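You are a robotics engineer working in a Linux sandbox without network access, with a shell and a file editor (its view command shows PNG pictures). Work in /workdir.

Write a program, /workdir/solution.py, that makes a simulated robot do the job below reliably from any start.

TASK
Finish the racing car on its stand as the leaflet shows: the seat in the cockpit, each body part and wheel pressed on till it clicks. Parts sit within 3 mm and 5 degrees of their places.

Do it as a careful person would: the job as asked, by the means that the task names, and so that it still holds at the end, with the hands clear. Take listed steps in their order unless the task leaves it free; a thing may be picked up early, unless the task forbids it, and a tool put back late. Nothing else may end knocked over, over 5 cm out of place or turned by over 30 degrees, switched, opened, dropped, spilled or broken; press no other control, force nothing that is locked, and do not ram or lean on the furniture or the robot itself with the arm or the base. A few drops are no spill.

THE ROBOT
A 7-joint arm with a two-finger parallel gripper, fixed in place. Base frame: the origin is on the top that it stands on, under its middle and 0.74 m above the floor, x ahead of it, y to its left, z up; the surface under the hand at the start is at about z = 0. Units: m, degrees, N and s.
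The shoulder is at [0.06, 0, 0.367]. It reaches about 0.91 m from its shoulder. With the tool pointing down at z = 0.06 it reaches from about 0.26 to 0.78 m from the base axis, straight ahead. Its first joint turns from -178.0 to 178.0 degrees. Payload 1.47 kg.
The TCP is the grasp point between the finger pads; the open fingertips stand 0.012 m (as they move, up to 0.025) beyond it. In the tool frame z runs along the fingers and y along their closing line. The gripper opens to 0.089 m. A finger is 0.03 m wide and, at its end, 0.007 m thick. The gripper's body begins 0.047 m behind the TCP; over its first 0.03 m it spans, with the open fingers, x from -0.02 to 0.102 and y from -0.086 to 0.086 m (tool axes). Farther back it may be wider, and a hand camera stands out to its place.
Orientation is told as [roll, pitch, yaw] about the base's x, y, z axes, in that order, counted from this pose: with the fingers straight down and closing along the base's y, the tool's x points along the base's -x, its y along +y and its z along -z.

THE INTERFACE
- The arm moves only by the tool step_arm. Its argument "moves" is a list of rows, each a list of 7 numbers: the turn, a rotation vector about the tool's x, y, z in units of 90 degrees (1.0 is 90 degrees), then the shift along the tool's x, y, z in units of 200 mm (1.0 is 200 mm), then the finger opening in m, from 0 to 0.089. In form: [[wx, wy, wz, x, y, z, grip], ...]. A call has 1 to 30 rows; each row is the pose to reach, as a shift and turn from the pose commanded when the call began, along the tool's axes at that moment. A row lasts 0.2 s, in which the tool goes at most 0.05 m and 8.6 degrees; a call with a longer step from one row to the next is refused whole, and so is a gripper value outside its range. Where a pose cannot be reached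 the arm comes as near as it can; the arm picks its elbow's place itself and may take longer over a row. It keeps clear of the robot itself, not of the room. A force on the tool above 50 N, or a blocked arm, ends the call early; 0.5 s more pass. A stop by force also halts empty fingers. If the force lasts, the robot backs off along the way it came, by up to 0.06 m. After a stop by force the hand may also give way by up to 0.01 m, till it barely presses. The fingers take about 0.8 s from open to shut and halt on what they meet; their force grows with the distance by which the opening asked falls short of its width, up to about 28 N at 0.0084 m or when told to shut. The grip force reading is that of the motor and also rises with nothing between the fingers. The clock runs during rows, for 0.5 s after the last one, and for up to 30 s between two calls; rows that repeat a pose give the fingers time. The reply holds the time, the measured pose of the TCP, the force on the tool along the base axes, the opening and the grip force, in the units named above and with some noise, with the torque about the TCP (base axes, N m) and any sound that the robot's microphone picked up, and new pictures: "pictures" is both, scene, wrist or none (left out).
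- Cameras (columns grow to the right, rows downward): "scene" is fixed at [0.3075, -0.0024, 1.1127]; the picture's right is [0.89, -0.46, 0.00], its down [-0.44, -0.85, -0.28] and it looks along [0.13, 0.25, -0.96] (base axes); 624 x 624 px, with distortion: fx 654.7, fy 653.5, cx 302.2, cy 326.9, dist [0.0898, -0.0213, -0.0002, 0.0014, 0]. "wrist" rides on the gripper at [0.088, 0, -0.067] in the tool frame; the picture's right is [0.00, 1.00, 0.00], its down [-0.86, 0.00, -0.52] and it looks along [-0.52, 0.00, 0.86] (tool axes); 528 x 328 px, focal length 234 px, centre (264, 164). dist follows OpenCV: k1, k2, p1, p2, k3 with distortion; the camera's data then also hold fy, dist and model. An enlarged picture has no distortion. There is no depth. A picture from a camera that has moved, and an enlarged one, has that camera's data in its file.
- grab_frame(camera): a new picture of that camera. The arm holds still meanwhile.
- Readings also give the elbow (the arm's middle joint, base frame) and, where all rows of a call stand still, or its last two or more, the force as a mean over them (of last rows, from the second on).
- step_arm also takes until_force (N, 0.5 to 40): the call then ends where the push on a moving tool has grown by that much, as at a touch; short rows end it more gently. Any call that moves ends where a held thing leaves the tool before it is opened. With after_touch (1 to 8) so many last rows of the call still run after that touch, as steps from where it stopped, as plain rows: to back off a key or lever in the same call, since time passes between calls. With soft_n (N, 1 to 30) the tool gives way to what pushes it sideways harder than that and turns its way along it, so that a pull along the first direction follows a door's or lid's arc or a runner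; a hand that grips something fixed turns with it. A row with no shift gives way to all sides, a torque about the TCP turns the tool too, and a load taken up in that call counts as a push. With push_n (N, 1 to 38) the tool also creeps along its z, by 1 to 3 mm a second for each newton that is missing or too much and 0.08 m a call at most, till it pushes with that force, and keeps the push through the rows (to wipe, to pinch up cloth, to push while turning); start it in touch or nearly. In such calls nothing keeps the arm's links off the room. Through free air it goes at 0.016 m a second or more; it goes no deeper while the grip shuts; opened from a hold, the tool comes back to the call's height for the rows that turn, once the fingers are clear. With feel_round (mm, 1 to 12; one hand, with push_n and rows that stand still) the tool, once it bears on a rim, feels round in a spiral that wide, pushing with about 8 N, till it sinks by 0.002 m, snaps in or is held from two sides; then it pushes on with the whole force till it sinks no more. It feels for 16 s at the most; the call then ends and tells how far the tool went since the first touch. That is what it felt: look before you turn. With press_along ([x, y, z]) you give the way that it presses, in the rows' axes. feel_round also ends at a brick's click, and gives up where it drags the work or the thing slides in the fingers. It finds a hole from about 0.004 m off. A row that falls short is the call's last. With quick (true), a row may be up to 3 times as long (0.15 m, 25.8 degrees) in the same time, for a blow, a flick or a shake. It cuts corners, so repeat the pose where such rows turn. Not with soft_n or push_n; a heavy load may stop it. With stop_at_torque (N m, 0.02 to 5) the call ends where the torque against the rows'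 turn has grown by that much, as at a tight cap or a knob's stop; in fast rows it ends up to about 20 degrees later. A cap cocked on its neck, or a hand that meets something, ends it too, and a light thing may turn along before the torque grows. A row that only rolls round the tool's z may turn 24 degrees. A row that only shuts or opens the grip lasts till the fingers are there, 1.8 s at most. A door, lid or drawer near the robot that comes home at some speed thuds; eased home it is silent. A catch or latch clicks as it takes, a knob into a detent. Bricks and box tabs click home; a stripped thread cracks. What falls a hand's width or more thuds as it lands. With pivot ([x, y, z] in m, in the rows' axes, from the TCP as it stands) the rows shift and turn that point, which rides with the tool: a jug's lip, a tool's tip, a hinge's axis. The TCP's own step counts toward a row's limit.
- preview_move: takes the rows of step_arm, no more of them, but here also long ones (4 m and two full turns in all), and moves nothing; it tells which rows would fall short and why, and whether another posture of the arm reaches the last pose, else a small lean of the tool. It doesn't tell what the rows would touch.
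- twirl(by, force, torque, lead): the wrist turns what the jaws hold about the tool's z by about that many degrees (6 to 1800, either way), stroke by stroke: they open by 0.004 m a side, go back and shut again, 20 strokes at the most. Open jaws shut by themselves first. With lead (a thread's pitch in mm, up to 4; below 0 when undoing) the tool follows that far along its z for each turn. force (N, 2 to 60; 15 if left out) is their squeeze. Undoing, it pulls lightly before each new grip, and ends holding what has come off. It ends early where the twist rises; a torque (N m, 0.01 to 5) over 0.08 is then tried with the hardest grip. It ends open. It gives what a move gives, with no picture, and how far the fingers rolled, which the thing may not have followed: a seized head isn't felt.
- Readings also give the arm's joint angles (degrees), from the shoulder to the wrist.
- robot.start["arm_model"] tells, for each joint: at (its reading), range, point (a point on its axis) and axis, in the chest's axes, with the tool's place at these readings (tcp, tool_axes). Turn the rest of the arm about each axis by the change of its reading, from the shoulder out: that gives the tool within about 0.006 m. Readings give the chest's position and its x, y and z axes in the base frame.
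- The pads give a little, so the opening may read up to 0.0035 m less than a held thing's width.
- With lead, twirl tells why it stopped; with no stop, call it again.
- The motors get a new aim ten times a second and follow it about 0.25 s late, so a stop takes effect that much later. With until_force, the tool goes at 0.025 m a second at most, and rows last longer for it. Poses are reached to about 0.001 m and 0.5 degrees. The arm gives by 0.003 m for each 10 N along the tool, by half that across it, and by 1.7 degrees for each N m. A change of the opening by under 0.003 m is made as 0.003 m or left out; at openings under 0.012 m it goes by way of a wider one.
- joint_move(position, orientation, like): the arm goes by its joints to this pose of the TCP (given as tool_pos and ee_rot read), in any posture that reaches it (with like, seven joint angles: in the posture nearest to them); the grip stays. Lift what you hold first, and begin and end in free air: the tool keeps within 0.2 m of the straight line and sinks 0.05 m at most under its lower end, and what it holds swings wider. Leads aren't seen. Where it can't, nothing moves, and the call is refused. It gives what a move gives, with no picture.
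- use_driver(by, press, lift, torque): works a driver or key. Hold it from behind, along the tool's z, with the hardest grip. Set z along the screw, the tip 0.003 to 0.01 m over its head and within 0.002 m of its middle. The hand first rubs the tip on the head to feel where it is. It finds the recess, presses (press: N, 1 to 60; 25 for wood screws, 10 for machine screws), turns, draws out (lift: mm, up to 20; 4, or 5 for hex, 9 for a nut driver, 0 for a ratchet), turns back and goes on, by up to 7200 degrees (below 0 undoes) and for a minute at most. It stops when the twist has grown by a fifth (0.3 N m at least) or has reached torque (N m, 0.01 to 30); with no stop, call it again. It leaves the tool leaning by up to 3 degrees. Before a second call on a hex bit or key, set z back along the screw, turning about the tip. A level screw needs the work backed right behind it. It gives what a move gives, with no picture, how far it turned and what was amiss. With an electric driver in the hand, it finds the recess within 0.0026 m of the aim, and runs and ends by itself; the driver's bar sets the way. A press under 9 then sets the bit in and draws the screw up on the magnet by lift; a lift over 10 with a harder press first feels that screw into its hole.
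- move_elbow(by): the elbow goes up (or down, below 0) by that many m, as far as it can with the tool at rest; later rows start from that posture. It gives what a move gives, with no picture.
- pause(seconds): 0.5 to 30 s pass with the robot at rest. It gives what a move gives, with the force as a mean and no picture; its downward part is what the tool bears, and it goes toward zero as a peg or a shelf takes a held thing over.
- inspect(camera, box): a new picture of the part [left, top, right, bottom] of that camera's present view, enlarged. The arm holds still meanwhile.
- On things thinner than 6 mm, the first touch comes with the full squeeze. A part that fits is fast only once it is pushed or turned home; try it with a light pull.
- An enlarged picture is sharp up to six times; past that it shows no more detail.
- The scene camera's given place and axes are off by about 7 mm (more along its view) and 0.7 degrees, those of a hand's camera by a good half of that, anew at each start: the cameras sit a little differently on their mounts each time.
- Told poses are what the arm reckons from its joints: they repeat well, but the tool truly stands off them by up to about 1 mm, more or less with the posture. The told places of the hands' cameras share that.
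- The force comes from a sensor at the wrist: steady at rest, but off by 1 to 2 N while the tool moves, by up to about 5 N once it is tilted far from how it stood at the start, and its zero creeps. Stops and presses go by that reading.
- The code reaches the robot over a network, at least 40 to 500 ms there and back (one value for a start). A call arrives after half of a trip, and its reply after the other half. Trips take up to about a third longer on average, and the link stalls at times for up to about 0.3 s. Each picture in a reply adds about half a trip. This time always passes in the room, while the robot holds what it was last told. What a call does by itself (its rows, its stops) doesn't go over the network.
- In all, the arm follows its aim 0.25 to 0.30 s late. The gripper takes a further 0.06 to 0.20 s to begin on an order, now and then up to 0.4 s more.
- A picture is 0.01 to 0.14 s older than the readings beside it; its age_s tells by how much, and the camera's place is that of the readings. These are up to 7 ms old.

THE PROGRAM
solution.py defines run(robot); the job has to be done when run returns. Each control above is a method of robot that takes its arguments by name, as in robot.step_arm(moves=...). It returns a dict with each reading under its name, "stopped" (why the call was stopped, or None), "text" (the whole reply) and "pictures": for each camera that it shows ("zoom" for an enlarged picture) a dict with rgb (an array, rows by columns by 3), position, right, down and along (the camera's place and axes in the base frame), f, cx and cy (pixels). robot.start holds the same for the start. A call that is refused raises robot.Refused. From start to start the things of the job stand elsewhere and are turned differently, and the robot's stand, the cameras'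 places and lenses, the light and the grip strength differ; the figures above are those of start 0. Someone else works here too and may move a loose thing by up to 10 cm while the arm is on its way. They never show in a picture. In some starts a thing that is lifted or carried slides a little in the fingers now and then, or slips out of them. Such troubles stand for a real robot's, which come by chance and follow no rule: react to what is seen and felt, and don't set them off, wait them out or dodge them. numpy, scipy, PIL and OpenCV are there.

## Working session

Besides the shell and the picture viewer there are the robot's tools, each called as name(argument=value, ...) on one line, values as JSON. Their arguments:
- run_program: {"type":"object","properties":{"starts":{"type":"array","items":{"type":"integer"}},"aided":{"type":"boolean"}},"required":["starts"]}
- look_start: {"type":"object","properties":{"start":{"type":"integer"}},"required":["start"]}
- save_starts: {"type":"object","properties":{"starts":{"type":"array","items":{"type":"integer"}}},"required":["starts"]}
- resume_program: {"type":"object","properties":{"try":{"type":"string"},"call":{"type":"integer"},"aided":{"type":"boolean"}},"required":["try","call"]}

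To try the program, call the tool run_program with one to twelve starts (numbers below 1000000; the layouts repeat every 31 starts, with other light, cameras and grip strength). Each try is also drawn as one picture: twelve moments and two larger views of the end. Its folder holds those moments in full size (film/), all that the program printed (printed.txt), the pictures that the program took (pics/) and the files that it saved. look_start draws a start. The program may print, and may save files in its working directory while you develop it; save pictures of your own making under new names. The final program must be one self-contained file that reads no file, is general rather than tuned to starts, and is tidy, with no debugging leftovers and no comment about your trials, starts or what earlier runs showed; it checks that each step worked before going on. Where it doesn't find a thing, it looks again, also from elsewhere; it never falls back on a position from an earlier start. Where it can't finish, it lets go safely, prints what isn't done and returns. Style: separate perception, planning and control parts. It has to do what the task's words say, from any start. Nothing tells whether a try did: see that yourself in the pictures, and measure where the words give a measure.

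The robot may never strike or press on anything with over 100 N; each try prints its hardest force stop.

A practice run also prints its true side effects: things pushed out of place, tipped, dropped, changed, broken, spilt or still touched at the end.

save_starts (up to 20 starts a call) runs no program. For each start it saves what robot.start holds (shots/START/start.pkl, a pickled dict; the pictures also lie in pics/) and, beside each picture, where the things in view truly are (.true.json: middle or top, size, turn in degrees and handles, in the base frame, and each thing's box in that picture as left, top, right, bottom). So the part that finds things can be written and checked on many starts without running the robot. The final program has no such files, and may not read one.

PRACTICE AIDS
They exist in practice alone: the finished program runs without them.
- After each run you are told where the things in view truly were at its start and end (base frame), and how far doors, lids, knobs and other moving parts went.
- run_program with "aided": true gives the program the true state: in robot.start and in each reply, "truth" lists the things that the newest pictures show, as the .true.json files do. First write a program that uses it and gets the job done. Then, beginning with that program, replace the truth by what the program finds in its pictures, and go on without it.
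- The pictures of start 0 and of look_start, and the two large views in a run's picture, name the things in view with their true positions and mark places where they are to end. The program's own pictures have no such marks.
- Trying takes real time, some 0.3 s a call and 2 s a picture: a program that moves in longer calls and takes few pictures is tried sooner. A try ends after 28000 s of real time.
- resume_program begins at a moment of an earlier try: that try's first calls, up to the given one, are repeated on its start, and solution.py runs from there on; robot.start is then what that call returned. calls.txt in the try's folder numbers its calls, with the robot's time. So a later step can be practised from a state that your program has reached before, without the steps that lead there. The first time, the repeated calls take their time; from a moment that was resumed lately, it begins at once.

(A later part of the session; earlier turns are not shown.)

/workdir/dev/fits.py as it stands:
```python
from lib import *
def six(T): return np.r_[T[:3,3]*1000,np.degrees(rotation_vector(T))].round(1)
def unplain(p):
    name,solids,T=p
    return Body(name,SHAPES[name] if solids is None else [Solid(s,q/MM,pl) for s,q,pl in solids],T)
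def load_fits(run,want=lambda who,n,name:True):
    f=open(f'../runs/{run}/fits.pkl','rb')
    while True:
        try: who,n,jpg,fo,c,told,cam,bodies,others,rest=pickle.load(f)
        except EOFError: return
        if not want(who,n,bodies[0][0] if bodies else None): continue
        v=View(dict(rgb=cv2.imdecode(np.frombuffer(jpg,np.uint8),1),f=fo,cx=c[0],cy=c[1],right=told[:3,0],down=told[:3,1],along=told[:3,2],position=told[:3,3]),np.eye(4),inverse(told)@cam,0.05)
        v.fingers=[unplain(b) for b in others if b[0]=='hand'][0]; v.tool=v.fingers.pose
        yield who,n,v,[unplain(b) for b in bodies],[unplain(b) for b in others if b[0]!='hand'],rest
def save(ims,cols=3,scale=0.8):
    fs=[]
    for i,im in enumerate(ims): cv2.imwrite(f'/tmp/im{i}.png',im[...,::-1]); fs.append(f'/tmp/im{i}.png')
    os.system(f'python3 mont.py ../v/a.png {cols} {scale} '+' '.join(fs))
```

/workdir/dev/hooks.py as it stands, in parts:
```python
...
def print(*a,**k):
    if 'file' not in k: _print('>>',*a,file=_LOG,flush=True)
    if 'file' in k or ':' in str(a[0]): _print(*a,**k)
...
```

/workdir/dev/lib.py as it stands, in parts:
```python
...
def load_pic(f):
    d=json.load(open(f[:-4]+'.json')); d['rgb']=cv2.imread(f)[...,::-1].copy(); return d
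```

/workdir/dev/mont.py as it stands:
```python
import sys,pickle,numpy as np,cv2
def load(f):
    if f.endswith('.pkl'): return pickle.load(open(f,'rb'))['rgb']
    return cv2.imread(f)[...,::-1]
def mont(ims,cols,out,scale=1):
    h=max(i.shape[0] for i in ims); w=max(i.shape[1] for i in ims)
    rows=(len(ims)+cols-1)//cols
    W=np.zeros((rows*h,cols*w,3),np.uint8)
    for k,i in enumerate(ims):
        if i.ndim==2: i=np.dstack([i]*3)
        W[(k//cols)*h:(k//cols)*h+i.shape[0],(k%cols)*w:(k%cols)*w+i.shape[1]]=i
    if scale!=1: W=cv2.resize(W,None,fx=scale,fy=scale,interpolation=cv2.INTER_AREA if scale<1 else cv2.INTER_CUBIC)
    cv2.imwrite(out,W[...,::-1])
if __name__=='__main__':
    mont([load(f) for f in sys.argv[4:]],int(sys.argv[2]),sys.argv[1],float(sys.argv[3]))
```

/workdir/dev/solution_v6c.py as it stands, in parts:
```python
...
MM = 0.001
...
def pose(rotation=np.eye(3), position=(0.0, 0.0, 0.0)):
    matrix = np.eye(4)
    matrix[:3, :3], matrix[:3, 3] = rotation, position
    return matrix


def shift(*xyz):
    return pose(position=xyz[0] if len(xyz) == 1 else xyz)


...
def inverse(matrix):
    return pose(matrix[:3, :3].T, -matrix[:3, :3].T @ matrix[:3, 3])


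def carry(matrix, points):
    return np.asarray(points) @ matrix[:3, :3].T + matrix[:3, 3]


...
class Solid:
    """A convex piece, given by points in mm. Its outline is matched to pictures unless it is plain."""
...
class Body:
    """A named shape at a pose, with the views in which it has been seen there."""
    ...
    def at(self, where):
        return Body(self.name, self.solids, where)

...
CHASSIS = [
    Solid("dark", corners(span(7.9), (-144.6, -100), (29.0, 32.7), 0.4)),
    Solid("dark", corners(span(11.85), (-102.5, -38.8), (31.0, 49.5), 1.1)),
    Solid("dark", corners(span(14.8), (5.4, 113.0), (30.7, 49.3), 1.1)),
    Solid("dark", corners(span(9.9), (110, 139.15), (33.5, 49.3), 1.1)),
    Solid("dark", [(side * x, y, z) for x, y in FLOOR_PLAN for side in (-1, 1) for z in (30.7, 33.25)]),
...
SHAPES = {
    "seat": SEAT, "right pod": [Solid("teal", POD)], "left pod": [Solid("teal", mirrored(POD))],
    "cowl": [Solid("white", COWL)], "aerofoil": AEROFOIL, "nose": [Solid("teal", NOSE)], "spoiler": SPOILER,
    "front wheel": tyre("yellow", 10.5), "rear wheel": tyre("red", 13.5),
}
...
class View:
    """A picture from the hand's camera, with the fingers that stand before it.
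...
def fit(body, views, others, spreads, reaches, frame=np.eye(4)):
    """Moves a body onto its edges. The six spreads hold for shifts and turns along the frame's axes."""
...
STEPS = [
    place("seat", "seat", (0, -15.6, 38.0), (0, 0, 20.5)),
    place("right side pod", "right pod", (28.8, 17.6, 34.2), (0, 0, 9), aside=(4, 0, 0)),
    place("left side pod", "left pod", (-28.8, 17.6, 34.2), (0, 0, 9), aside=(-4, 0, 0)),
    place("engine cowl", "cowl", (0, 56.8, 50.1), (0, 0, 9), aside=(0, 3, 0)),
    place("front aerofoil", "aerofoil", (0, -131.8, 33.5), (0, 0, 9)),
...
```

View /workdir/v/a.png

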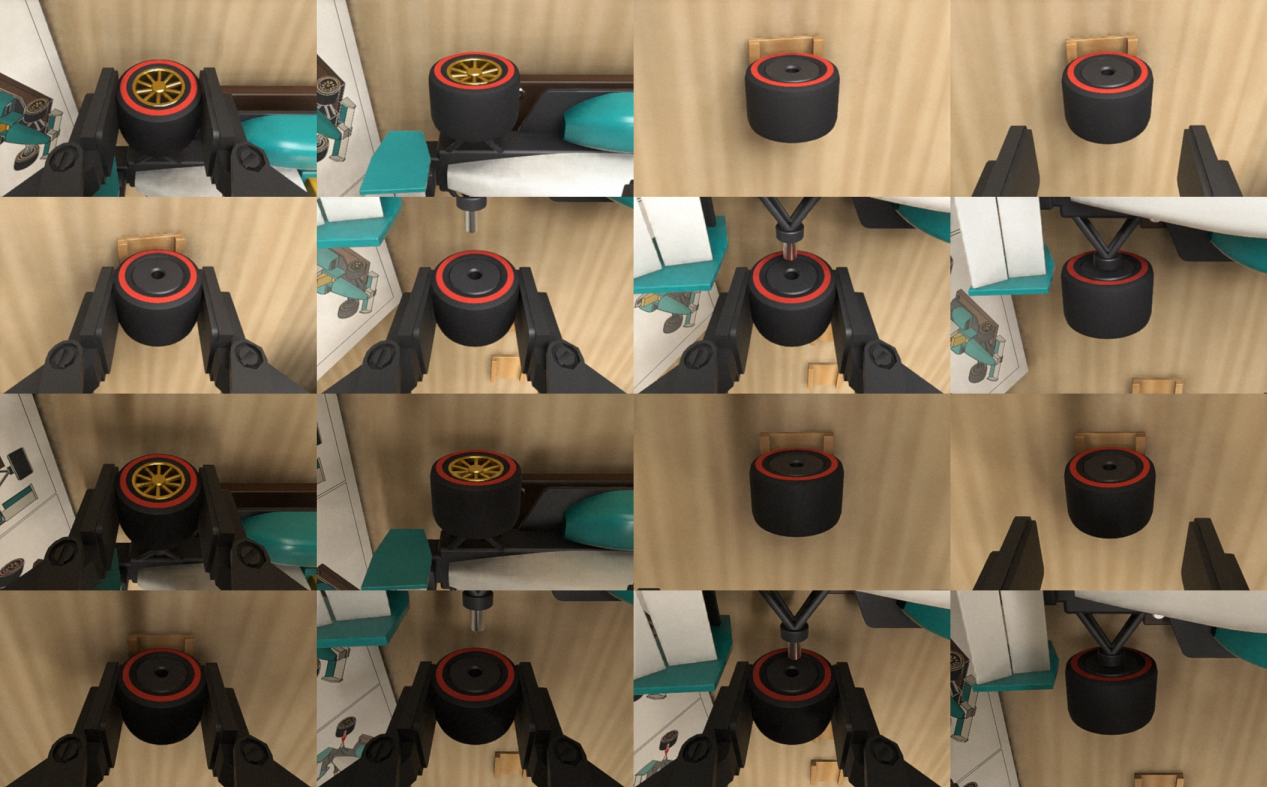

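```bash
cd /workdir; cat src/45_lookout.py; cat runs/076_start81/pics/450_zoom.json
```

```text
# ======================================================================
# Perception: the hand's camera and what is known of the bench
# ======================================================================

ANY_STUFF = ["white", "teal", "yellow", "red", "dark"]
# How far things may be from where they are thought to be: three shifts (m) and three turns (rad).
CAR_LEEWAY = [0.6 * MM] * 3 + [0.002] * 3
JUST_GRIPPED = (2 * MM, 1.5 * MM, 0.15 * MM, 0.004, 0.003, 0.04)
ASKEW = (4 * MM, 2 * MM, 4 * MM, 0.1, 0.15, 0.1)
SLID = (3 * MM, 0.3 * MM, 3 * MM, 0.01, 0.1, 0.01)


class Lookout:
    """Takes the pictures, and keeps track of the car, the leaflet and the loose parts."""

    def __init__(self, robot, arm):
        self.robot, self.arm = robot, arm
        self.camera, self.mount = inverse(arm.tool) @ told_pose(robot.start["pictures"]["wrist"]), np.eye(4)
        self.first = self.view_in(robot.start, "wrist")
        self.car = self.leaflet = None
        self.loose, self.cradles = [], []
        self.to_do = list(STEPS)
        self.may_be_tipped = set()

    def view_in(self, reply, picture):
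        return View(reply["pictures"][picture], self.camera, self.mount, self.arm.opening)

    def look(self):
        return self.view_in(self.robot.grab_frame(camera="wrist"), "wrist")

    def close_up(self, points, border):
        """An enlarged view that takes in the points with a border (m) round them."""
        seen = carry(inverse(self.arm.tool @ self.camera @ self.mount), points)
        pixels, size = self.first.pixels(seen).clip(0, self.first.size), self.first.size
        wanted = np.ptp(pixels, axis=0) + 2 * border * self.first.f / max(seen[:, 2].mean(), 0.05)
        half = size / 2 * np.clip((wanted / size).max(), 1 / 6, 1)
        middle = ((pixels.min(0) + pixels.max(0)) / 2).clip(half, size - half)
        box = np.r_[middle - half, middle + half].round().astype(int).tolist()
        return self.view_in(self.robot.inspect(camera="wrist", box=box), "zoom")

    def view_of(self, body):
        return self.close_up(np.concatenate(body.points), 0.025)

    def around(self, but=None):
        return [body for body in [ROBOT_STAND, self.leaflet] + self.loose if body is not None and body is not but]

    def obstacles(self, but=None):
        """Everything beside the car that the hand has to keep off."""
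        return self.around(but) + self.cradles

    def known(self, but=None):
        """Everything that a view is expected to show."""
        return [self.car] + self.around(but)

    def calibrate(self, views):
        """Finds the camera's true place on the hand and the car's on the table, from views of the bare chassis."""
        level = shift(*self.car.pose[:2, 3], 0) @ turn(EZ, heading(self.car.pose))
        numbers, support, _ = adjust(
            CHASSIS, views, lambda numbers, view: inverse(view.told @ nudge(numbers[:6])) @ level @ nudge(numbers[6:]),
            lambda numbers, view: [(view.fingers.solids, inverse(view.told @ nudge(numbers[:6])) @ view.tool)],
            [0.005, 0.005, 0.008, 0.007, 0.007, 0.007, 0.01, 0.01, 0.3 * MM, 0.001, 0.001, 0.02],
            (0.016, 0.012, 0.008, 0.005, 0.003, 0.0015, 0.001))
        if support > 0.55:
            self.mount, self.car = nudge(numbers[:6]), self.car.at(level @ nudge(numbers[6:]))
            for view in views:
                view.camera = view.told @ self.mount
        return support > 0.55

    # ---- the loose parts

    def place_of(self, part):
        """The first free place on the car that takes a part like this."""
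        return next(where for where in self.to_do if where.part == part.name)

    def missing(self):
        names = [where.part for where in self.to_do]
        for body in self.loose:
            names.remove(body.name)
        return names

    def take_stock(self, view, near=None, but=None):
        """Forgets the parts that are gone from their spots, and examines anything new while some are missing."""
        for body in list(self.loose):
            if body is not but and view.overlooks(body.middle) and self.is_gone(body, view):
                self.loose.remove(body)
        near = self.car.middle if near is None else near
        patches = Evidence(view, self.known()).patches(ANY_STUFF, 0.015, 150, 12000)
        for spot, width in sorted(patches, key=lambda patch: math.dist(patch[0], near)):
            if self.missing() and view.overlooks(spot) and self.may_hold_part(spot) and width < 0.25:
                self.examine(spot, width)

    def is_gone(self, body, view):
        """Whether a part's spot is in sight, and shows nothing like it or shows it better a little way off."""
        pixels = view.project(np.concatenate(body.points))
        if not view.holds(pixels).all():
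            return False
        evidence = Evidence(view, self.known(but=body))
        if evidence.open[pixels[:, 1].astype(int), pixels[:, 0].astype(int)].mean() < 0.6:
            return False
        area, share, _ = evidence.judge([body], 2 * MM)[0]
        best, _, slid = evidence.judge([body], 0.03)[0]
        return share < 0.1 or (best > 1.3 * area + 60 and slid.off(body) > 6 * MM)

    def may_hold_part(self, spot):
        across, along, _ = carry(inverse(self.car.pose), spot)
        return abs(across) < 0.5 and -0.5 < along < 0.36 and 0.16 < math.hypot(*spot[:2]) < 0.92

    def lying(self, names):
        """The ways in which these parts may be lying."""
        return [body for name in sorted(set(names))
                for body in (resting(name) + propped(name) if name in self.may_be_tipped else resting(name)[:1])]

    def examine(self, spot, width):
        """Takes a close-up of a patch and notes the parts that it is made of."""
        half = max(width / 2, 0.03)
        close = self.close_up(spot + half * np.array([EX, -EX, EY, -EY]), 0.02)
        for _ in range(3):
            left = [(patch, size) for patch, size in Evidence(close, self.known()).patches(ANY_STUFF, 0.015, 120, 12000)
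                    if math.dist(patch, spot) < half]
            if not left or not self.missing():
                return
            widest = max(left, key=lambda patch: patch[1])
            body, _ = recognise([close], *widest, self.lying(self.missing()), self.known())
            if body is None:
                return
            body.seen_in = [close]
            self.loose.append(body)

    def note_cradles(self):
        """Marks the cradles that the wheels stand in."""
        self.cradles = [Body("cradle", CRADLE, shift(*body.middle[:2], 0) @ turn(EZ, heading(body.pose)))
                        for body in self.loose if is_wheel(body)]

    def refine(self, part):
        """The loose part as a close-up from near by shows it, or None where it isn't there.

        One view doesn't tell how high a propped part lies, so for that the earlier ones count too."""
        view, known = self.view_of(part), self.known(but=part)
        views = [view] if lies_flat(part) else [view] + part.seen_in
        body, support = fit(part, views, known, leeway(part), (0.005, 0.003, 0.0015, 0.001))
        if support < (0.65 if lies_flat(part) else 0.8):
            other, its_support = recognise(views, part.middle, 0.0, self.lying([part.name]), known)
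            body, support = (other, its_support) if its_support > support + 0.1 else (body, support)
        share = max([share for _, share, _ in Evidence(view, known).judge([body], 0)], default=0.0)
        self.loose.remove(part)
        if support < 0.4 or support + share / 2 < 0.62:
            return None
        body = facing_right(body, view) if is_wheel(body) else body
        body.seen_in = [view] + part.seen_in[-2:]
        self.loose.append(body)
        return body

    # ---- parts in the hand and on the car

    def fit_load(self, view, load, spreads, reach):
        """A part in the fingers fitted to a view, in the tool's axes, with the share of its outline that shows."""
        body, support = fit(load.at(view.tool @ load.pose), [view], self.known(), spreads,
                            (reach, reach / 2, 0.0015, 0.001), view.tool)
        return in_hand(body, view.tool), support

    def load_taken(self, load):
        """A part as it has settled between the fingers that just shut on it; None if that doesn't show."""
        view = self.view_of(load.at(self.arm.tool @ load.pose))
        fits = (self.fit_load(view, load, *leave) for leave in ((JUST_GRIPPED, 3 * MM), (ASKEW, 6 * MM)))
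        return next((body for body, support in fits if support > 0.5), None)

    def load_in(self, view, load):
        """A carried part as a view shows it, whether it has slid in the fingers or not; None if it doesn't show."""
        seen, support = self.fit_load(view, load, JUST_GRIPPED, 2 * MM)
        if support > 0.6 and agree(seen.pose, load.pose, 0.6 * MM, 1.0):
            return load
        slides = itertools.product(np.arange(-12, 13, 6) * MM, (-6 * MM, 0, 6 * MM), range(-24, 25, 12))
        guesses = [load.at(shift(x, 0, z) @ turn(EY, angle) @ load.pose) for x, z, angle in slides]
        fits = [(seen, support)] + [self.fit_load(view, guess, SLID, 4 * MM) for guess in guesses]
        seen, support = max(fits, key=lambda found: found[1] - np.dot(apart(found[0].pose, load.pose), (8, 0.008)))
        return seen if support > 0.45 else None

    def car_seen_in(self, view, part):
        """The car as it appears from where the arm stands now, with a part before it."""
        car, support = fit(self.car, [view], [part] + self.around(), CAR_LEEWAY, (0.002, 0.001, 0.001))
        return car if support > 0.4 else self.car

    def part_on_car(self, where):
        """The part as it is seen at its place, and whether it sits as it should; None where it isn't seen there."""
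        expected = Body(where.part, SHAPES[where.part], self.car.pose @ where.pose)
        view = self.view_of(expected)
        car = self.car_seen_in(view, expected)
        expected = expected.at(car.pose @ where.pose)
        if where.part == "seat":
            within, beside = Evidence(view, []).colour_round(expected, "yellow")
            return (expected, True) if within > 250 and beside < 70 else (None, False)
        spreads = [2 * MM, 0.7 * MM, 0.7 * MM] if is_wheel(expected) else [0.7 * MM, 0.7 * MM, 2 * MM]
        body, support = fit(expected, [view], [car] + self.around(), spreads + [0.03] * 3,
                            (0.005, 0.003, 0.0015, 0.001), car.pose)
        body = spun_towards(body, EZ) if is_wheel(body) else body
        return (body, agree(expected.pose, body.pose, 3 * MM, 5)) if support > 0.45 else (None, False)

    def note_mounted(self, where):
        added = [Solid(solid.stuff, carry(where.pose, solid.points) / MM, solid.plain) for solid in SHAPES[where.part]]
        self.car = Body("car", self.car.solids + added, self.car.pose)
        self.to_do = [other for other in self.to_do if other is not where]
{"position": [0.5576, 0.4101, 0.2016], "right": [-0.005, -1.0, -0.0009], "down": [-0.8527, 0.0038, 0.5225], "along": [-0.5225, 0.0034, -0.8527], "f": 613.5, "cx": 257.4, "cy": 175.8, "age_s": 0.021}
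```

```bash
cd /workdir; cat dev/hooks.py dev/e6.py; cat dev/t_why5.py; cat dev/t_drag.py
```

```text
# ---- development hooks
np.set_printoptions(precision=2,suppress=True,linewidth=200)
_B=[]; _N=[0]; _LOG=open('log.txt','w') if __name__!='lib' else None
def log(*a):
    print(*a,file=_LOG,flush=True)
def six(T): return np.r_[T[:3,3]*1000,np.degrees(rotation_vector(T))].round(2)
def _overlay(view,bodies,others,tag):
    im=view.rgb.astype(np.uint8).copy()
    for b in bodies:
        o=Outline(view,b.solids,inverse(view.camera)@b.pose,[(c.solids,inverse(view.camera)@c.pose) for c in list(bodies)+list(others)+[view.fingers] if c is not b],6)
        for p in o.pixels: cv2.circle(im,tuple(int(v*16) for v in p-0.5),12,(255,0,255),-1,8,4)
    _N[0]+=1; cv2.putText(im,f'{_N[0]} {tag}',(4,14),0,0.45,(0,0,255)); cv2.imwrite(f'o{_N[0]:03d}.jpg',im[...,::-1]); return _N[0]
import pickle
_DUMP=open('fits.pkl','wb')
def _plain(b): return (b.name,[(s.stuff,s.points.astype(np.float32),s.plain) for s in b.solids] if b.name not in SHAPES else None,b.pose)
def _dump(who,view,bodies,others,*rest):
    pickle.dump((who,_N[0]+1,cv2.imencode('.jpg',view.rgb.astype(np.uint8),[cv2.IMWRITE_JPEG_QUALITY,98,cv2.IMWRITE_JPEG_SAMPLING_FACTOR,cv2.IMWRITE_JPEG_SAMPLING_FACTOR_444])[1].tobytes(),view.f,view.centre,view.told,view.camera,[_plain(b) for b in bodies if b],[_plain(b) for b in list(others)+[view.fingers]],rest),_DUMP); _DUMP.flush()
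_fit=fit
def fit(body,views,others,spreads,reaches,frame=np.eye(4)):
    import sys
    b,s=_fit(body,views,others,spreads,reaches,frame); who=sys._getframe(1).f_code.co_name
    if who=='<genexpr>': return b,s
    if who=='fit_load':
        who='load_in'
        if spreads is SLID: return b,s
    if who in('refine','load_in','part_on_car'): _dump(who,views[0],[body,b],others,spreads,reaches,frame)
    if who not in('recognise','find_chassis'):
        h=pose(frame[:3,:3],body.middle); n=_overlay(views[0],[b],others,f'{who} {body.name} {s:.2f}') if who!='car_seen_in' else 0
        log(f'   fit#{n} {who} {body.name} sup {s:.2f} moved',six(inverse(h)@b.pose@inverse(body.pose)@h))
    return b,s
_rec=recognise
def recognise(views,spot,width,resting,known):
    view=views[0]; b,sp=_rec(views,spot,width,resting,known); _dump('recognise',view,[b],known,spot,width,[_plain(r) for r in resting]); n=_overlay(view,[b] if b else [],known,f'recognise {b and b.name}')
    log(f'   rec#{n}',spot.round(3).tolist(),b and (b.name,b.pose[:3,3].round(4).tolist(),round(heading(b.pose),1),round(float(b.pose[2,2]),2),round(float(sp),2))); return b,sp
def _wrap(cls,name,after):
    f=getattr(cls,name)
    def g(self,*a,**k):
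        try: r=f(self,*a,**k)
        except Trouble as t: log('  !',name,t); raise
        after(self,r,*a,**k); return r
    setattr(cls,name,g)
class _Count:
    def __init__(s,r): s._r=r; s.n=0; s.start=r.start; s.Refused=r.Refused; s.t=0
    def __getattr__(s,k):
        f=getattr(s._r,k)
        def g(**a):
            s.n+=1
            try: r=f(**a)
            except s.Refused as e: log('   refused',k,e); raise
            s.t=r.get('t',s.t); txt=s.txt=r['text']
            if k=='preview_move' and 'fall short' in txt: log('   preview',txt[:200])
            if r.get('stopped') or any(w in txt for w in('heard',)) or a.get('until_force',0)>8 or 'push_n' in a:
                log(f'   call {s.n} {k}',{q:v for q,v in a.items() if q!='moves'},(r.get('stopped') or '').replace('the force on the tool changed by as much as was asked','FORCE').split('; the commanded')[0],'|',' / '.join(l for l in txt.split('\n') if not l.startswith(('joint','elbow','chest','ee_rot','t:','tool_pos','stopped','moment','finger'))))
            return r
        return g
_wrap(Lookout,'calibrate',lambda s,r,v: log('calibrate',r,six(s.mount),six(s.car.pose)))
_wrap(Planner,'pick',lambda s,r,part,*a,**k: k.get('direct') is not None or log('  pick',part.name,r and (r.grip.key[4:],round(r.opening,4),r.draw.round(3).tolist(),r.grip.firm)))
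_wrap(Builder,'travel',lambda s,r,g: log(f'  travel -> {to_polar(g)} j {s.arm.joints.round().tolist()} call {_B[0].n}'))
_wrap(Builder,'finish',lambda s,r,w: log(f'== {w.title} {r} call {_B[0].n} t {_B[0].t}'))
_wrap(Lookout,'part_on_car',lambda s,r,w: log('  on car',r[1],r[0] and six(inverse(s.car.pose@w.pose)@r[0].pose)))
_wrap(Lookout,'refine',lambda s,r,p: log('  refine',p.name,r and six(r.pose)))
_wrap(Builder,'get_bearings',lambda s,r: log('leaflet centre',six(s.eyes.leaflet.pose@shift(0,0.0965,0))))
_wrap(Lookout,'load_in',lambda s,r,v,l: r is l or log('  slid',r and six(r.pose@inverse(l.pose)),r and _overlay(v,[r.at(v.tool@r.pose)],s.known(),'slid')))
_wrap(Arm,'raise_elbow',lambda s,r: log('  elbow',s.joints.round().tolist(),six(inverse(s.aim)@s.tool),_B[0].txt.split('\n')[0][:100]))
_wrap(Arm,'push',lambda s,r,d,f,*a: log('  push',f,r,(s.tool[:3,3]*1000).round(1)))
_wrap(Arm,'feel',lambda s,r,d,f: log('  feel',f,(s.tool[:3,3]*1000).round(1)))
_wrap(Arm,'swing',lambda s,r,g,a: log('  swing',r,s.joints.round().tolist()))
_wrap(Builder,'set_down',lambda s,r: log('  set down'))
_wrap(Builder,'search',lambda s,r: log('  searched; missing',s.eyes.missing()))
_wrap(Lookout,'is_gone',lambda s,r,b,v: r and log('  forgot',b.name,_overlay(v,[b],[],'forgot')))
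_fr=facing_right
def facing_right(wheel,view):
    r=_fr(wheel,view); eye = carry(inverse(wheel.pose), view.camera[:3, 3])
    hub = wheel.solids[-1].points * [np.sign(eye[0]), 1, 1]
    pixels = view.project(carry(wheel.pose, [hub * [1, k, k] for k in np.linspace(0.3, 0.9, 7)]))
    _, redness, blueness = np.moveaxis(view.sample(view.tints, pixels), -1, 0)
    log(f'   facing eye {eye[0]/np.linalg.norm(eye):.2f} gold {(redness - blueness > 0.2).mean():.2f} flipped',r is not wheel); return r

_wrap(Arm,'follow',lambda s,r,poses,**k: r or s.stopped or log('  ~ follow short',six(inverse(poses[-1])@s.tool),_B[0].txt.replace('\n',' / ')))
_print=print
def print(*a,**k):
    if 'file' not in k: _print('>>',*a,file=_LOG,flush=True)
    if 'file' in k or ':' in str(a[0]): _print(*a,**k)
_run=run
def run(robot):
    _B.append(_Count(robot)); _run(_B[0])
_wrap(Arm,'wipe',lambda s,r,o,f: log('  wipe',(o*1000).round(1),f,six(s.tool)))

# fault injection: a flipped wrist once, and one drop of each part at a random point of its carry
import zlib
def run(robot):
    _B.append(_Count(robot)); B=Builder(_B[0]); arm,eyes=B.arm,B.eyes
    rng=np.random.default_rng(zlib.crc32(robot.start['pictures']['wrist']['rgb'].tobytes())+SEED)
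    B.get_bearings(); B.search(); eyes.note_cradles()
    if FLIP:
        g=from_polar(arm.polar()[0],0.4,0.35,150); B.travel(g); j=B.planner.joints.solve(g); arm.swing(g,np.r_[j[:4],j[4]-170,-j[5],j[6]+170]); _print('flipped',arm.joints)
    fol=arm.follow; state={'armed':False}
    def follow(poses,**k):
        import sys
        if state['armed'] and B.held and sys._getframe(1).f_code.co_name=='travel' and len(poses)>2:
            state['armed']=False; n=int(rng.integers(max(1,int(len(poses)*LATE)),len(poses)+1))
            fol(poses[:n-1]); g=arm.grip; arm.squeezing=False; arm.grip=g+0.03; arm.step(poses[n-1:n+1])
            log('  DROP',B.held.load.name,six(inverse(eyes.car.pose)@arm.tool@B.held.load.pose)); arm.grip=g; arm.step([arm.aim]*2)
            raise Trouble('INJECTED')
        return fol(poses,**k)
    arm.follow=follow
    for where in STEPS:
        state['armed']=rng.random()<RATE
        if not B.finish(where):
            _print('FAILED',where.title); B.stand_clear()
            B.travel(B.lookout_pose(bearing(eyes.car.middle))); v=eyes.view_of(eyes.car); _overlay(v,[],[],'failed')
            break
    B.stand_clear()
SEED,FLIP,RATE,LATE=7,False,1.0,0.3
# t_why5.py RUN N START: why grips on the part of picture N are rejected
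from fits import *
run,N,s=sys.argv[1],int(sys.argv[2]),int(sys.argv[3])
P=Planner(pickle.load(open(f'../shots/{s}/start.pkl','rb')))
for who,n,v,bodies,known,rest in load_fits(run,lambda who,n,name:n in(N,N-1,N+1) and who in('refine','recognise')):
    part=bodies[-1]; car=known[0]; obs=[b for b in known[1:] if b.name!='hand']; things=[car]+obs
    where=[w for w in STEPS if w.part==part.name][0]
    print(who,n,six(inverse(car.pose)@part.pose),lies_flat(part),[(o.name,round(part.gap([o],0.1)*1000,1)) for o in things if part.gap([o],0.1)<0.05])
    C=Counter(); ex={}
    for grip in grips_on(part,[0]+list(SKEWS)):
        num=grip.kind[1]
        if P.entry_for(part,grip,things) is None:
            op=grip.span+6.5*MM; poses=[grip.tool@shift(0,0,-k) for k in(0,0.02,0.04,0.06,APPROACH)]
            g={o.name:room(poses,op,None,[o],0.004) for o in things}; w=min(g,key=g.get)
            why='entry '+(w if g[w]<=CLEAR else 'table' if not over_table(grip.tool,op) else 'self'); 
            if g[w]<=CLEAR and over_table(grip.tool,op): ex[num]=max(ex.get(num,(-9,)),(round(g[w]*1000,1),w,grip.key[4:]))
        elif P.strain(grip.tool,grip.tool@shift(0,0,-APPROACH))==math.inf: why='reach'
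        else:
            gr=part.at(grip.swivel@part.pose)
            why='onward' if P.onward_cost(gr,grip,where,car,obs)==math.inf else 'swivel' if gr.gap(things,0)<part.gap(things,0) else 'wayout' if P.way_out(gr,grip,things) is None else 'OK'
        C[num,why]+=1
    print(sorted(C.items())); print(ex)
from fits import *
for run,s,name in (('051_start23',23,'spoiler'),('049_start13',13,'nose'),('049_start14',14,'nose'),('046_start20',20,'spoiler')):
    P=Planner(pickle.load(open(f'../shots/{s}/start.pkl','rb')))
    who,n,v,bodies,known,rest=list(load_fits(run,lambda who,n,nm:nm==name and who=='recognise'))[-1]
    t0=time.time(); part=bodies[-1]; C=inverse(known[0].pose)
    print(run,six(C@part.pose),[(C[:3,:3]@d*1000).round().tolist() for d in draws_into_open(part,known)[:6]],round(time.time()-t0,1))
    for tool,draw in itertools.islice(P.drags(part,known),3): print('  ',six(C@tool@shift(0,0,fingertip(0))),(C[:3,:3]@draw*1000).round(),round(time.time()-t0,1))
```

```bash
cd /workdir; cat src/30_edges.py; cat dev/fits.py dev/lib.py
```

```text
# ======================================================================
# Perception: colours, outlines and fitting a shape to pictures
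# ======================================================================

TINTS = {
    "wood": (0.00, 0.00, 0.00),
    "white": (0.15, -0.12, 0.19),
    "teal": (-0.25, -0.85, 0.20),
    "yellow": (-0.25, 0.15, -0.80),
    "red": (-1.10, 0.74, 0.00),
    "dark": (-1.00, -0.10, 0.19),
    "brown": (-0.86, 0.05, 0.08),
    "steel": (-0.12, -0.08, 0.14),
    "gold": (-0.70, 0.25, -0.45),
}
TINT_SPREAD = np.array([0.45, 0.10, 0.10])
# Upright teal faces mirror the wood and keep only so small a part of their tint.
TEAL_GAIN = 3.0
STUFFS = list(TINTS)
TINT_TABLE = np.array([TINTS[stuff] for stuff in STUFFS])


def tints_of(rgb):
    """Brightness, redness and blueness on a log scale, counted from those of the table's wood."""
    red, green, blue = np.moveaxis(np.log(cv2.GaussianBlur(rgb, (0, 0), 0.7) + 15.0), -1, 0)
    colours = np.stack([green, red - green, blue - green], -1)
    wooden = (red - blue > 0.31) & (red - blue < 0.8) & (green > 4.6)
    wood = np.median(colours[wooden], 0) if wooden.mean() > 0.03 else (5.2, 0.15, -0.28)
    return (colours - wood).astype(np.float32)


def told_pose(picture):
    left, _, right = np.linalg.svd(np.column_stack([picture["right"], picture["down"], picture["along"]]))
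    return pose(left @ right, picture["position"])


class View:
    """A picture from the hand's camera, with the fingers that stand before it.

    The camera is told to sit at a pose on the tool; the mount is its true pose in that told pose."""

    def __init__(self, picture, on_tool, mount, opening):
        self.rgb = picture["rgb"].astype(np.float32)
        self.f, self.centre = picture["f"], np.array([picture["cx"], picture["cy"]])
        self.size = np.array(self.rgb.shape[1::-1])
        self.told = told_pose(picture)
        self.camera, self.tool = self.told @ mount, self.told @ inverse(on_tool)
        self.fingers = fingers(self.tool, opening)
        self.tints = tints_of(self.rgb)

    def pixels(self, seen):
        """Where points in the camera's axes fall in the picture."""
        return seen[..., :2] / np.maximum(seen[..., 2:], 1e-3) * self.f + self.centre

    def project(self, points):
        return self.pixels(carry(inverse(self.camera), points))

    def grain(self, point):
        """The width of a pixel at a point."""
        return max(carry(inverse(self.camera), point)[2], 0.02) / self.f

    def rays(self, pixels):
        """Directions through pixels, in the camera's axes, with a depth of one."""
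        return np.c_[(pixels - self.centre) / self.f, np.ones(len(pixels))]

    def onto_level(self, pixels, height):
        rays = self.rays(pixels) @ self.camera[:3, :3].T
        runs = (height - self.camera[2, 3]) / np.minimum(rays[:, 2:], -1e-3)
        return self.camera[:3, 3] + rays * runs

    def overlooks(self, point):
        """Whether a point is seen from well above, rather than across the things before it."""
        return unit(self.camera[:3, 3] - point)[2] > 0.55

    def holds(self, pixels, margin=0):
        return ((pixels > margin) & (pixels < self.size - margin)).all(-1)

    def sample(self, layer, pixels):
        grid = (pixels - 0.5).astype(np.float32)
        return cv2.remap(layer, grid[..., 0], grid[..., 1], cv2.INTER_LINEAR, borderMode=cv2.BORDER_REPLICATE)


def first_hits(rays, bodies):
    """Depth, stuff and body number of what each camera ray meets first; bodies are (solids, pose in the camera)."""
    depth, stuff, owner = np.full(len(rays), np.inf), np.zeros(len(rays), int), np.full(len(rays), -1)
    units = rays / np.linalg.norm(rays, axis=1, keepdims=True)
    for number, (solids, seen) in enumerate(bodies):
        eye, local = inverse(seen)[:3, 3], rays @ seen[:3, :3]
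        middles = carry(seen, [solid.middle for solid in solids])
        misses = (middles ** 2).sum(1)[:, None] - (middles @ units.T).clip(0) ** 2
        for solid, miss in zip(solids, misses):
            near = np.flatnonzero(miss < solid.radius ** 2)
            if len(near):
                runs = solid.hit(eye, local[near])
                first = runs < depth[near]
                chosen = near[first]
                depth[chosen], stuff[chosen], owner[chosen] = runs[first], STUFFS.index(solid.stuff), number
    return depth, stuff, owner


class Outline:
    """Points on the visible borders between a shape's stuffs and what lies beside them."""

    def __init__(self, view, solids, seen, others, spacing):
        points, normals, stuffs = [np.zeros((0, 3))], [np.zeros((0, 2))], []
        for solid in solids:
            ahead = carry(seen, solid.points)
            if solid.plain or ahead[:, 2].min() < 0.01:
                continue
            flat = view.pixels(ahead)
            ring = cv2.convexHull(flat.astype(np.float32), returnPoints=False).ravel()
            follow = np.roll(ring, -1)
            sides = flat[follow] - flat[ring]
            lengths = np.linalg.norm(sides, axis=1) + 1e-9
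            ends = np.cumsum(lengths)
            stops = np.arange(spacing / 2, ends[-1], spacing)
            side = np.searchsorted(ends, stops)
            share = 1 - (ends[side] - stops) / lengths[side]
            first, second = solid.points[ring[side]], solid.points[follow[side]]
            points.append(first + share[:, None] * (second - first))
            normals.append(sides[side, ::-1] * [1, -1] / lengths[side, None])
            stuffs += [STUFFS.index(solid.stuff)] * len(side)
        self.points, self.normals = np.concatenate(points), np.concatenate(normals)
        self.inner = self.outer = np.array(stuffs, int)
        self.pixels = view.pixels(carry(seen, self.points))
        self.keep(view.holds(self.pixels, 3))
        rays = view.rays(np.r_[self.pixels - self.normals, self.pixels + 2 * self.normals])
        depth, stuff, owner = (part.reshape(2, -1) for part in first_hits(rays, [(solids, seen)] + others))
        own_depth = carry(seen, self.points)[:, 2]
        self.outer = stuff[1]
        self.keep((owner[0] == 0) & (stuff[0] == self.inner) & (stuff[1] != self.inner)
                  & (depth[1] > own_depth - 3 * MM - 4 * own_depth / view.f))

    def keep(self, chosen):
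        for name in ("points", "normals", "pixels", "inner", "outer"):
            setattr(self, name, getattr(self, name)[chosen])

    def match(self, view, reach):
        """Looks across the outline for the change of stuff; sets each point's offset (px) and strength."""
        self.offsets = self.strengths = np.zeros(len(self.points))
        if not len(self.points):
            return self
        reach = int(math.ceil(reach))
        span = int(np.clip(reach // 3, 3, 8))
        steps = np.arange(-reach - span, reach + span) + 0.5
        lines = self.pixels[:, None] + self.normals[:, None] * steps[:, None]
        along = self.normals[:, None, ::-1] * [1, -1]
        tints, rgb = (sum(view.sample(layer, lines + k * along) for k in (-1.2, 0, 1.2)) / 3
                      for layer in (view.tints, view.rgb))
        change = TINT_TABLE[self.inner] - TINT_TABLE[self.outer]
        weights = change / TINT_SPREAD ** 2
        weights /= (weights * change).sum(1, keepdims=True)
        weights[self.inner == STUFFS.index("teal")] *= TEAL_GAIN
        inside = ((tints - TINT_TABLE[self.outer][:, None]) * weights[:, None]).sum(2).clip(-0.3, 1.2)
        sums = np.c_[np.zeros(len(inside)), np.cumsum(inside, 1)]
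        at = np.arange(span, span + 2 * reach + 1)
        falls = sum((2 * sums[:, at] - sums[:, at - k] - sums[:, at + k]) / k for k in (2, span)) / 2
        best = (falls * (1 - 0.4 * np.linspace(-1, 1, len(at)) ** 2)).argmax(1)
        rows = np.arange(len(best))
        window = rgb[rows[:, None], at[best][:, None] + np.arange(-3, 3)]
        slopes = (np.diff(window, axis=1) * (window[:, -1:] - window[:, :1])).sum(2).clip(1e-6) ** 2
        self.offsets = best - reach + slopes @ np.arange(-2, 3) / slopes.sum(1)
        self.strengths = (falls[rows, best] / 0.6).clip(0, 1) * view.holds(lines[rows, at[best]], 3)
        return self


def adjust(solids, views, place, others, spreads, reaches):
    """Finds the numbers for which place(numbers, view) lays the shape on its edges in every view.

    The spreads tell how far each number may be from zero, the reaches how far (m) each round looks for
    edges. Also returns the share of the outline that lies on an edge, and how uncertain each number is."""
    numbers, probes = np.zeros(len(spreads)), np.eye(len(spreads)) * 1e-6
    prior = np.diag(1 / np.square(spreads))
    for reach in reaches:
        slopes, misses, weights, slack = [], [], [], []
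        for view in views:
            seen = place(numbers, view)
            grain = max(seen[2, 3], 0.02) / view.f
            spacing = np.clip(max(1.5 * MM, reach / 2) / grain, 2.5, 14)
            outline = Outline(view, solids, seen, others(numbers, view), spacing).match(view, max(2.5, reach / grain))
            moved = np.array([view.pixels(carry(place(numbers + probe, view), outline.points)) for probe in probes])
            slopes.append(((moved - outline.pixels) * outline.normals).sum(2).T * grain / 1e-6)
            misses.append(outline.offsets * grain)
            weights.append(outline.strengths ** 2)
            slack.append(np.full(len(outline.points), max(0.3 * MM, 0.5 * grain, reach / 5)))
        slopes, misses, weights, slack = map(np.concatenate, (slopes, misses, weights, slack))
        step = np.zeros(len(spreads))
        for softness in (4, 3, 2, 1, 1, 1):
            trust = weights / (1 + ((misses - slopes @ step) / (softness * slack)) ** 2) / (2 * slack) ** 2
            firmness = slopes.T @ (slopes * trust[:, None]) + prior
            step = np.linalg.solve(firmness, slopes.T @ (trust * misses) - prior @ numbers)
        numbers = numbers + step
    on_edge = (weights > 0.12) & (np.abs(misses - slopes @ step) < 2 * slack)
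    return numbers, on_edge.sum() / max(len(on_edge), 15), np.sqrt(np.diag(np.linalg.inv(firmness)))


def fit(body, views, others, spreads, reaches, frame=np.eye(4)):
    """Moves a body onto its edges. The six spreads hold for shifts and turns along the frame's axes."""
    hinge = pose(frame[:3, :3], body.middle)

    def placed(numbers):
        return hinge @ nudge(numbers) @ inverse(hinge) @ body.pose

    near = {view: [(other.solids, inverse(view.camera) @ other.pose) for other in [view.fingers, *others]]
            for view in views}
    numbers, support, _ = adjust(body.solids, views, lambda numbers, view: inverse(view.camera) @ placed(numbers),
                                 lambda _, view: near[view], spreads, reaches)
    return body.at(placed(numbers)), support
from lib import *
def six(T): return np.r_[T[:3,3]*1000,np.degrees(rotation_vector(T))].round(1)
def unplain(p):
    name,solids,T=p
    return Body(name,SHAPES[name] if solids is None else [Solid(s,q/MM,pl) for s,q,pl in solids],T)
def load_fits(run,want=lambda who,n,name:True):
    f=open(f'../runs/{run}/fits.pkl','rb')
    while True:
        try: who,n,jpg,fo,c,told,cam,bodies,others,rest=pickle.load(f)
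        except EOFError: return
        if not want(who,n,bodies[0][0] if bodies else None): continue
        v=View(dict(rgb=cv2.imdecode(np.frombuffer(jpg,np.uint8),1),f=fo,cx=c[0],cy=c[1],right=told[:3,0],down=told[:3,1],along=told[:3,2],position=told[:3,3]),np.eye(4),inverse(told)@cam,0.05)
        v.fingers=[unplain(b) for b in others if b[0]=='hand'][0]; v.tool=v.fingers.pose
        yield who,n,v,[unplain(b) for b in bodies],[unplain(b) for b in others if b[0]!='hand'],rest
def save(ims,cols=3,scale=0.8):
    fs=[]
    for i,im in enumerate(ims): cv2.imwrite(f'/tmp/im{i}.png',im[...,::-1]); fs.append(f'/tmp/im{i}.png')
    os.system(f'python3 mont.py ../v/a.png {cols} {scale} '+' '.join(fs))
import glob,pickle,sys,os,time,json,numpy as np,cv2
np.set_printoptions(precision=3,suppress=True,linewidth=200)
for f in sorted(glob.glob('/workdir/src/*.py')):
    exec(compile(open(f).read(),f,'exec'))
from mont import mont
NAMES={'racing seat':'seat','right side pod':'right pod','left side pod':'left pod','engine cowl':'cowl','front aerofoil':'aerofoil','nose cone':'nose','tail spoiler':'spoiler','yellow-ringed slick tyre':'front wheel','red-ringed slick tyre':'rear wheel'}
def overlay(view,bodies,scale=1,others=()):
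    im=cv2.resize(view.rgb.astype(np.uint8),None,fx=scale,fy=scale,interpolation=cv2.INTER_CUBIC)
    for b in bodies:
        if b.name in('hand','stand'):
            for ring,_ in silhouettes(view,b): cv2.polylines(im,[(ring*scale).clip(-3000,3000).astype(np.int32)],True,(0,255,0),1)
            continue
        o=Outline(view,b.solids,inverse(view.camera)@b.pose,[(c.solids,inverse(view.camera)@c.pose) for c in list(bodies)+list(others) if c is not b],4)
        for p in o.pixels: cv2.circle(im,tuple(int(v*16) for v in p*scale*1.0-0.5),12,(255,0,255),-1,8,4)
    return im
def load_pic(f):
    d=json.load(open(f[:-4]+'.json')); d['rgb']=cv2.imread(f)[...,::-1].copy(); return d
```

```bash
cd /workdir/dev; cat > t_wheel81.py <<'EOF'
from fits import *
def car_with(n,T):
    solids=list(CHASSIS)
    for w in STEPS[:n]: solids+=[Solid(s.stuff,carry(w.pose,s.points)/MM,s.plain) for s in SHAPES[w.part]]
    return Body('car',solids,T)
for run,f,T,k in (('076_start81','450',shift(0.42,0.315,0),9),('076_start78','416',shift(0.42,0.265,0),9)):
    p=load_pic(f'../runs/{run}/pics/{f}_zoom.png'); v=View(p,shift(0,0,1),np.eye(4),0.089)
    w=STEPS[k]; car=car_with(k,T); wheel=Body(w.part,SHAPES[w.part],T@w.pose)
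    full=car_with(k+1,T)
    full,s0=fit(full,[v],[],[0.005]*3+[0.01]*3,(0.008,0.005,0.003,0.0015,0.001))
    car=car.at(full.pose); wheel=wheel.at(full.pose@w.pose)
    car,s1=fit(car,[v],[wheel],[0.002]*3+[0.005]*3,(0.002,0.001,0.001))
    b,s2=fit(wheel,[v],[car],[0.002]*3+[0.15]*3,(0.005,0.003,0.0015,0.001,0.001))
    rel=inverse(car.pose@w.pose)@b.pose
    print(run,round(s0,2),round(s1,2),round(s2,2),'offset mm',rel[:3,3]*1000,'axis off deg',np.degrees(np.arccos(abs(rel[0,0]))).round(2))
EOF
timeout 100 python3 t_wheel81.py
```

```text
076_start81 0.85 0.83 0.95 offset mm [0.395 0.219 1.136] axis off deg 0.39
076_start78 0.9 0.92 0.95 offset mm [0.308 0.306 0.918] axis off deg 0.48
```

```bash
cd /workdir/dev; sed -i 's/grip.kind\[1\]/grip.kinds[0][1]/' t_why5.py; (timeout 250 python3 t_why5.py 075_start23 166 23 > /tmp/w1.txt 2>&1 &) ; timeout 250 python3 t_why5.py 075_start15 160 15; timeout 200 python3 t_why5.py 075_start29 53 29; cat /tmp/w1.txt
```

```text
recognise 159 [-133.4  -83.5   10.2   -2.7   90.6    2.5] True [('stand', np.float64(44.1))]
[((0, 'entry car'), 1), ((0, 'entry stand'), 53), ((1, 'entry stand'), 44), ((2, 'entry stand'), 44), ((3, 'entry stand'), 44), ((4, 'entry stand'), 44), ((5, 'entry car'), 1), ((5, 'entry stand'), 53), ((6, 'entry car'), 76), ((6, 'entry stand'), 833), ((6, 'reach'), 1), ((7, 'entry stand'), 918), ((8, 'entry car'), 12), ((8, 'entry stand'), 898)]
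{0: (np.float64(-2.6), 'stand', (0, 1, 36, 0, 9, 0)), 5: (-9,), 1: (-9,), 4: (-9,), 2: (-9,), 3: (-9,), 6: (np.float64(0.3), 'stand', (6, 1, 36, 0, 0, 0)), 7: (-9,), 8: (np.float64(-8.8), 'stand', (8, -1, 48, 18, 14, -20))}
recognise 52 [-35.4 -77.1  12.9  56.2 -80.6  53.5] True [('car', np.float64(3.1)), ('aerofoil', np.float64(34.1)), ('nose', np.float64(49.9)), ('cowl', np.float64(20.3))]
[((1, 'entry car'), 282), ((1, 'entry stand'), 4), ((5, 'entry aerofoil'), 5), ((5, 'entry car'), 1010), ((5, 'entry nose'), 3), ((5, 'entry self'), 6), ((5, 'entry stand'), 4)]
{1: (-9,), 5: (np.float64(1.2), 'car', (5, 1, 0, -18, -14, 40))}Traceback (most recent call last):
  File "/workdir/dev/t_why5.py", line 6, in <module>
    part=bodies[-1]; car=known[0]; obs=[b for b in known[1:] if b.name!='hand']; things=[car]+obs
         ~~~~~~^^^^
IndexError: list index out of range
Traceback (most recent call last):
  File "/workdir/dev/t_why5.py", line 6, in <module>
    part=bodies[-1]; car=known[0]; obs=[b for b in known[1:] if b.name!='hand']; things=[car]+obs
         ~~~~~~^^^^
IndexError: list index out of range
```

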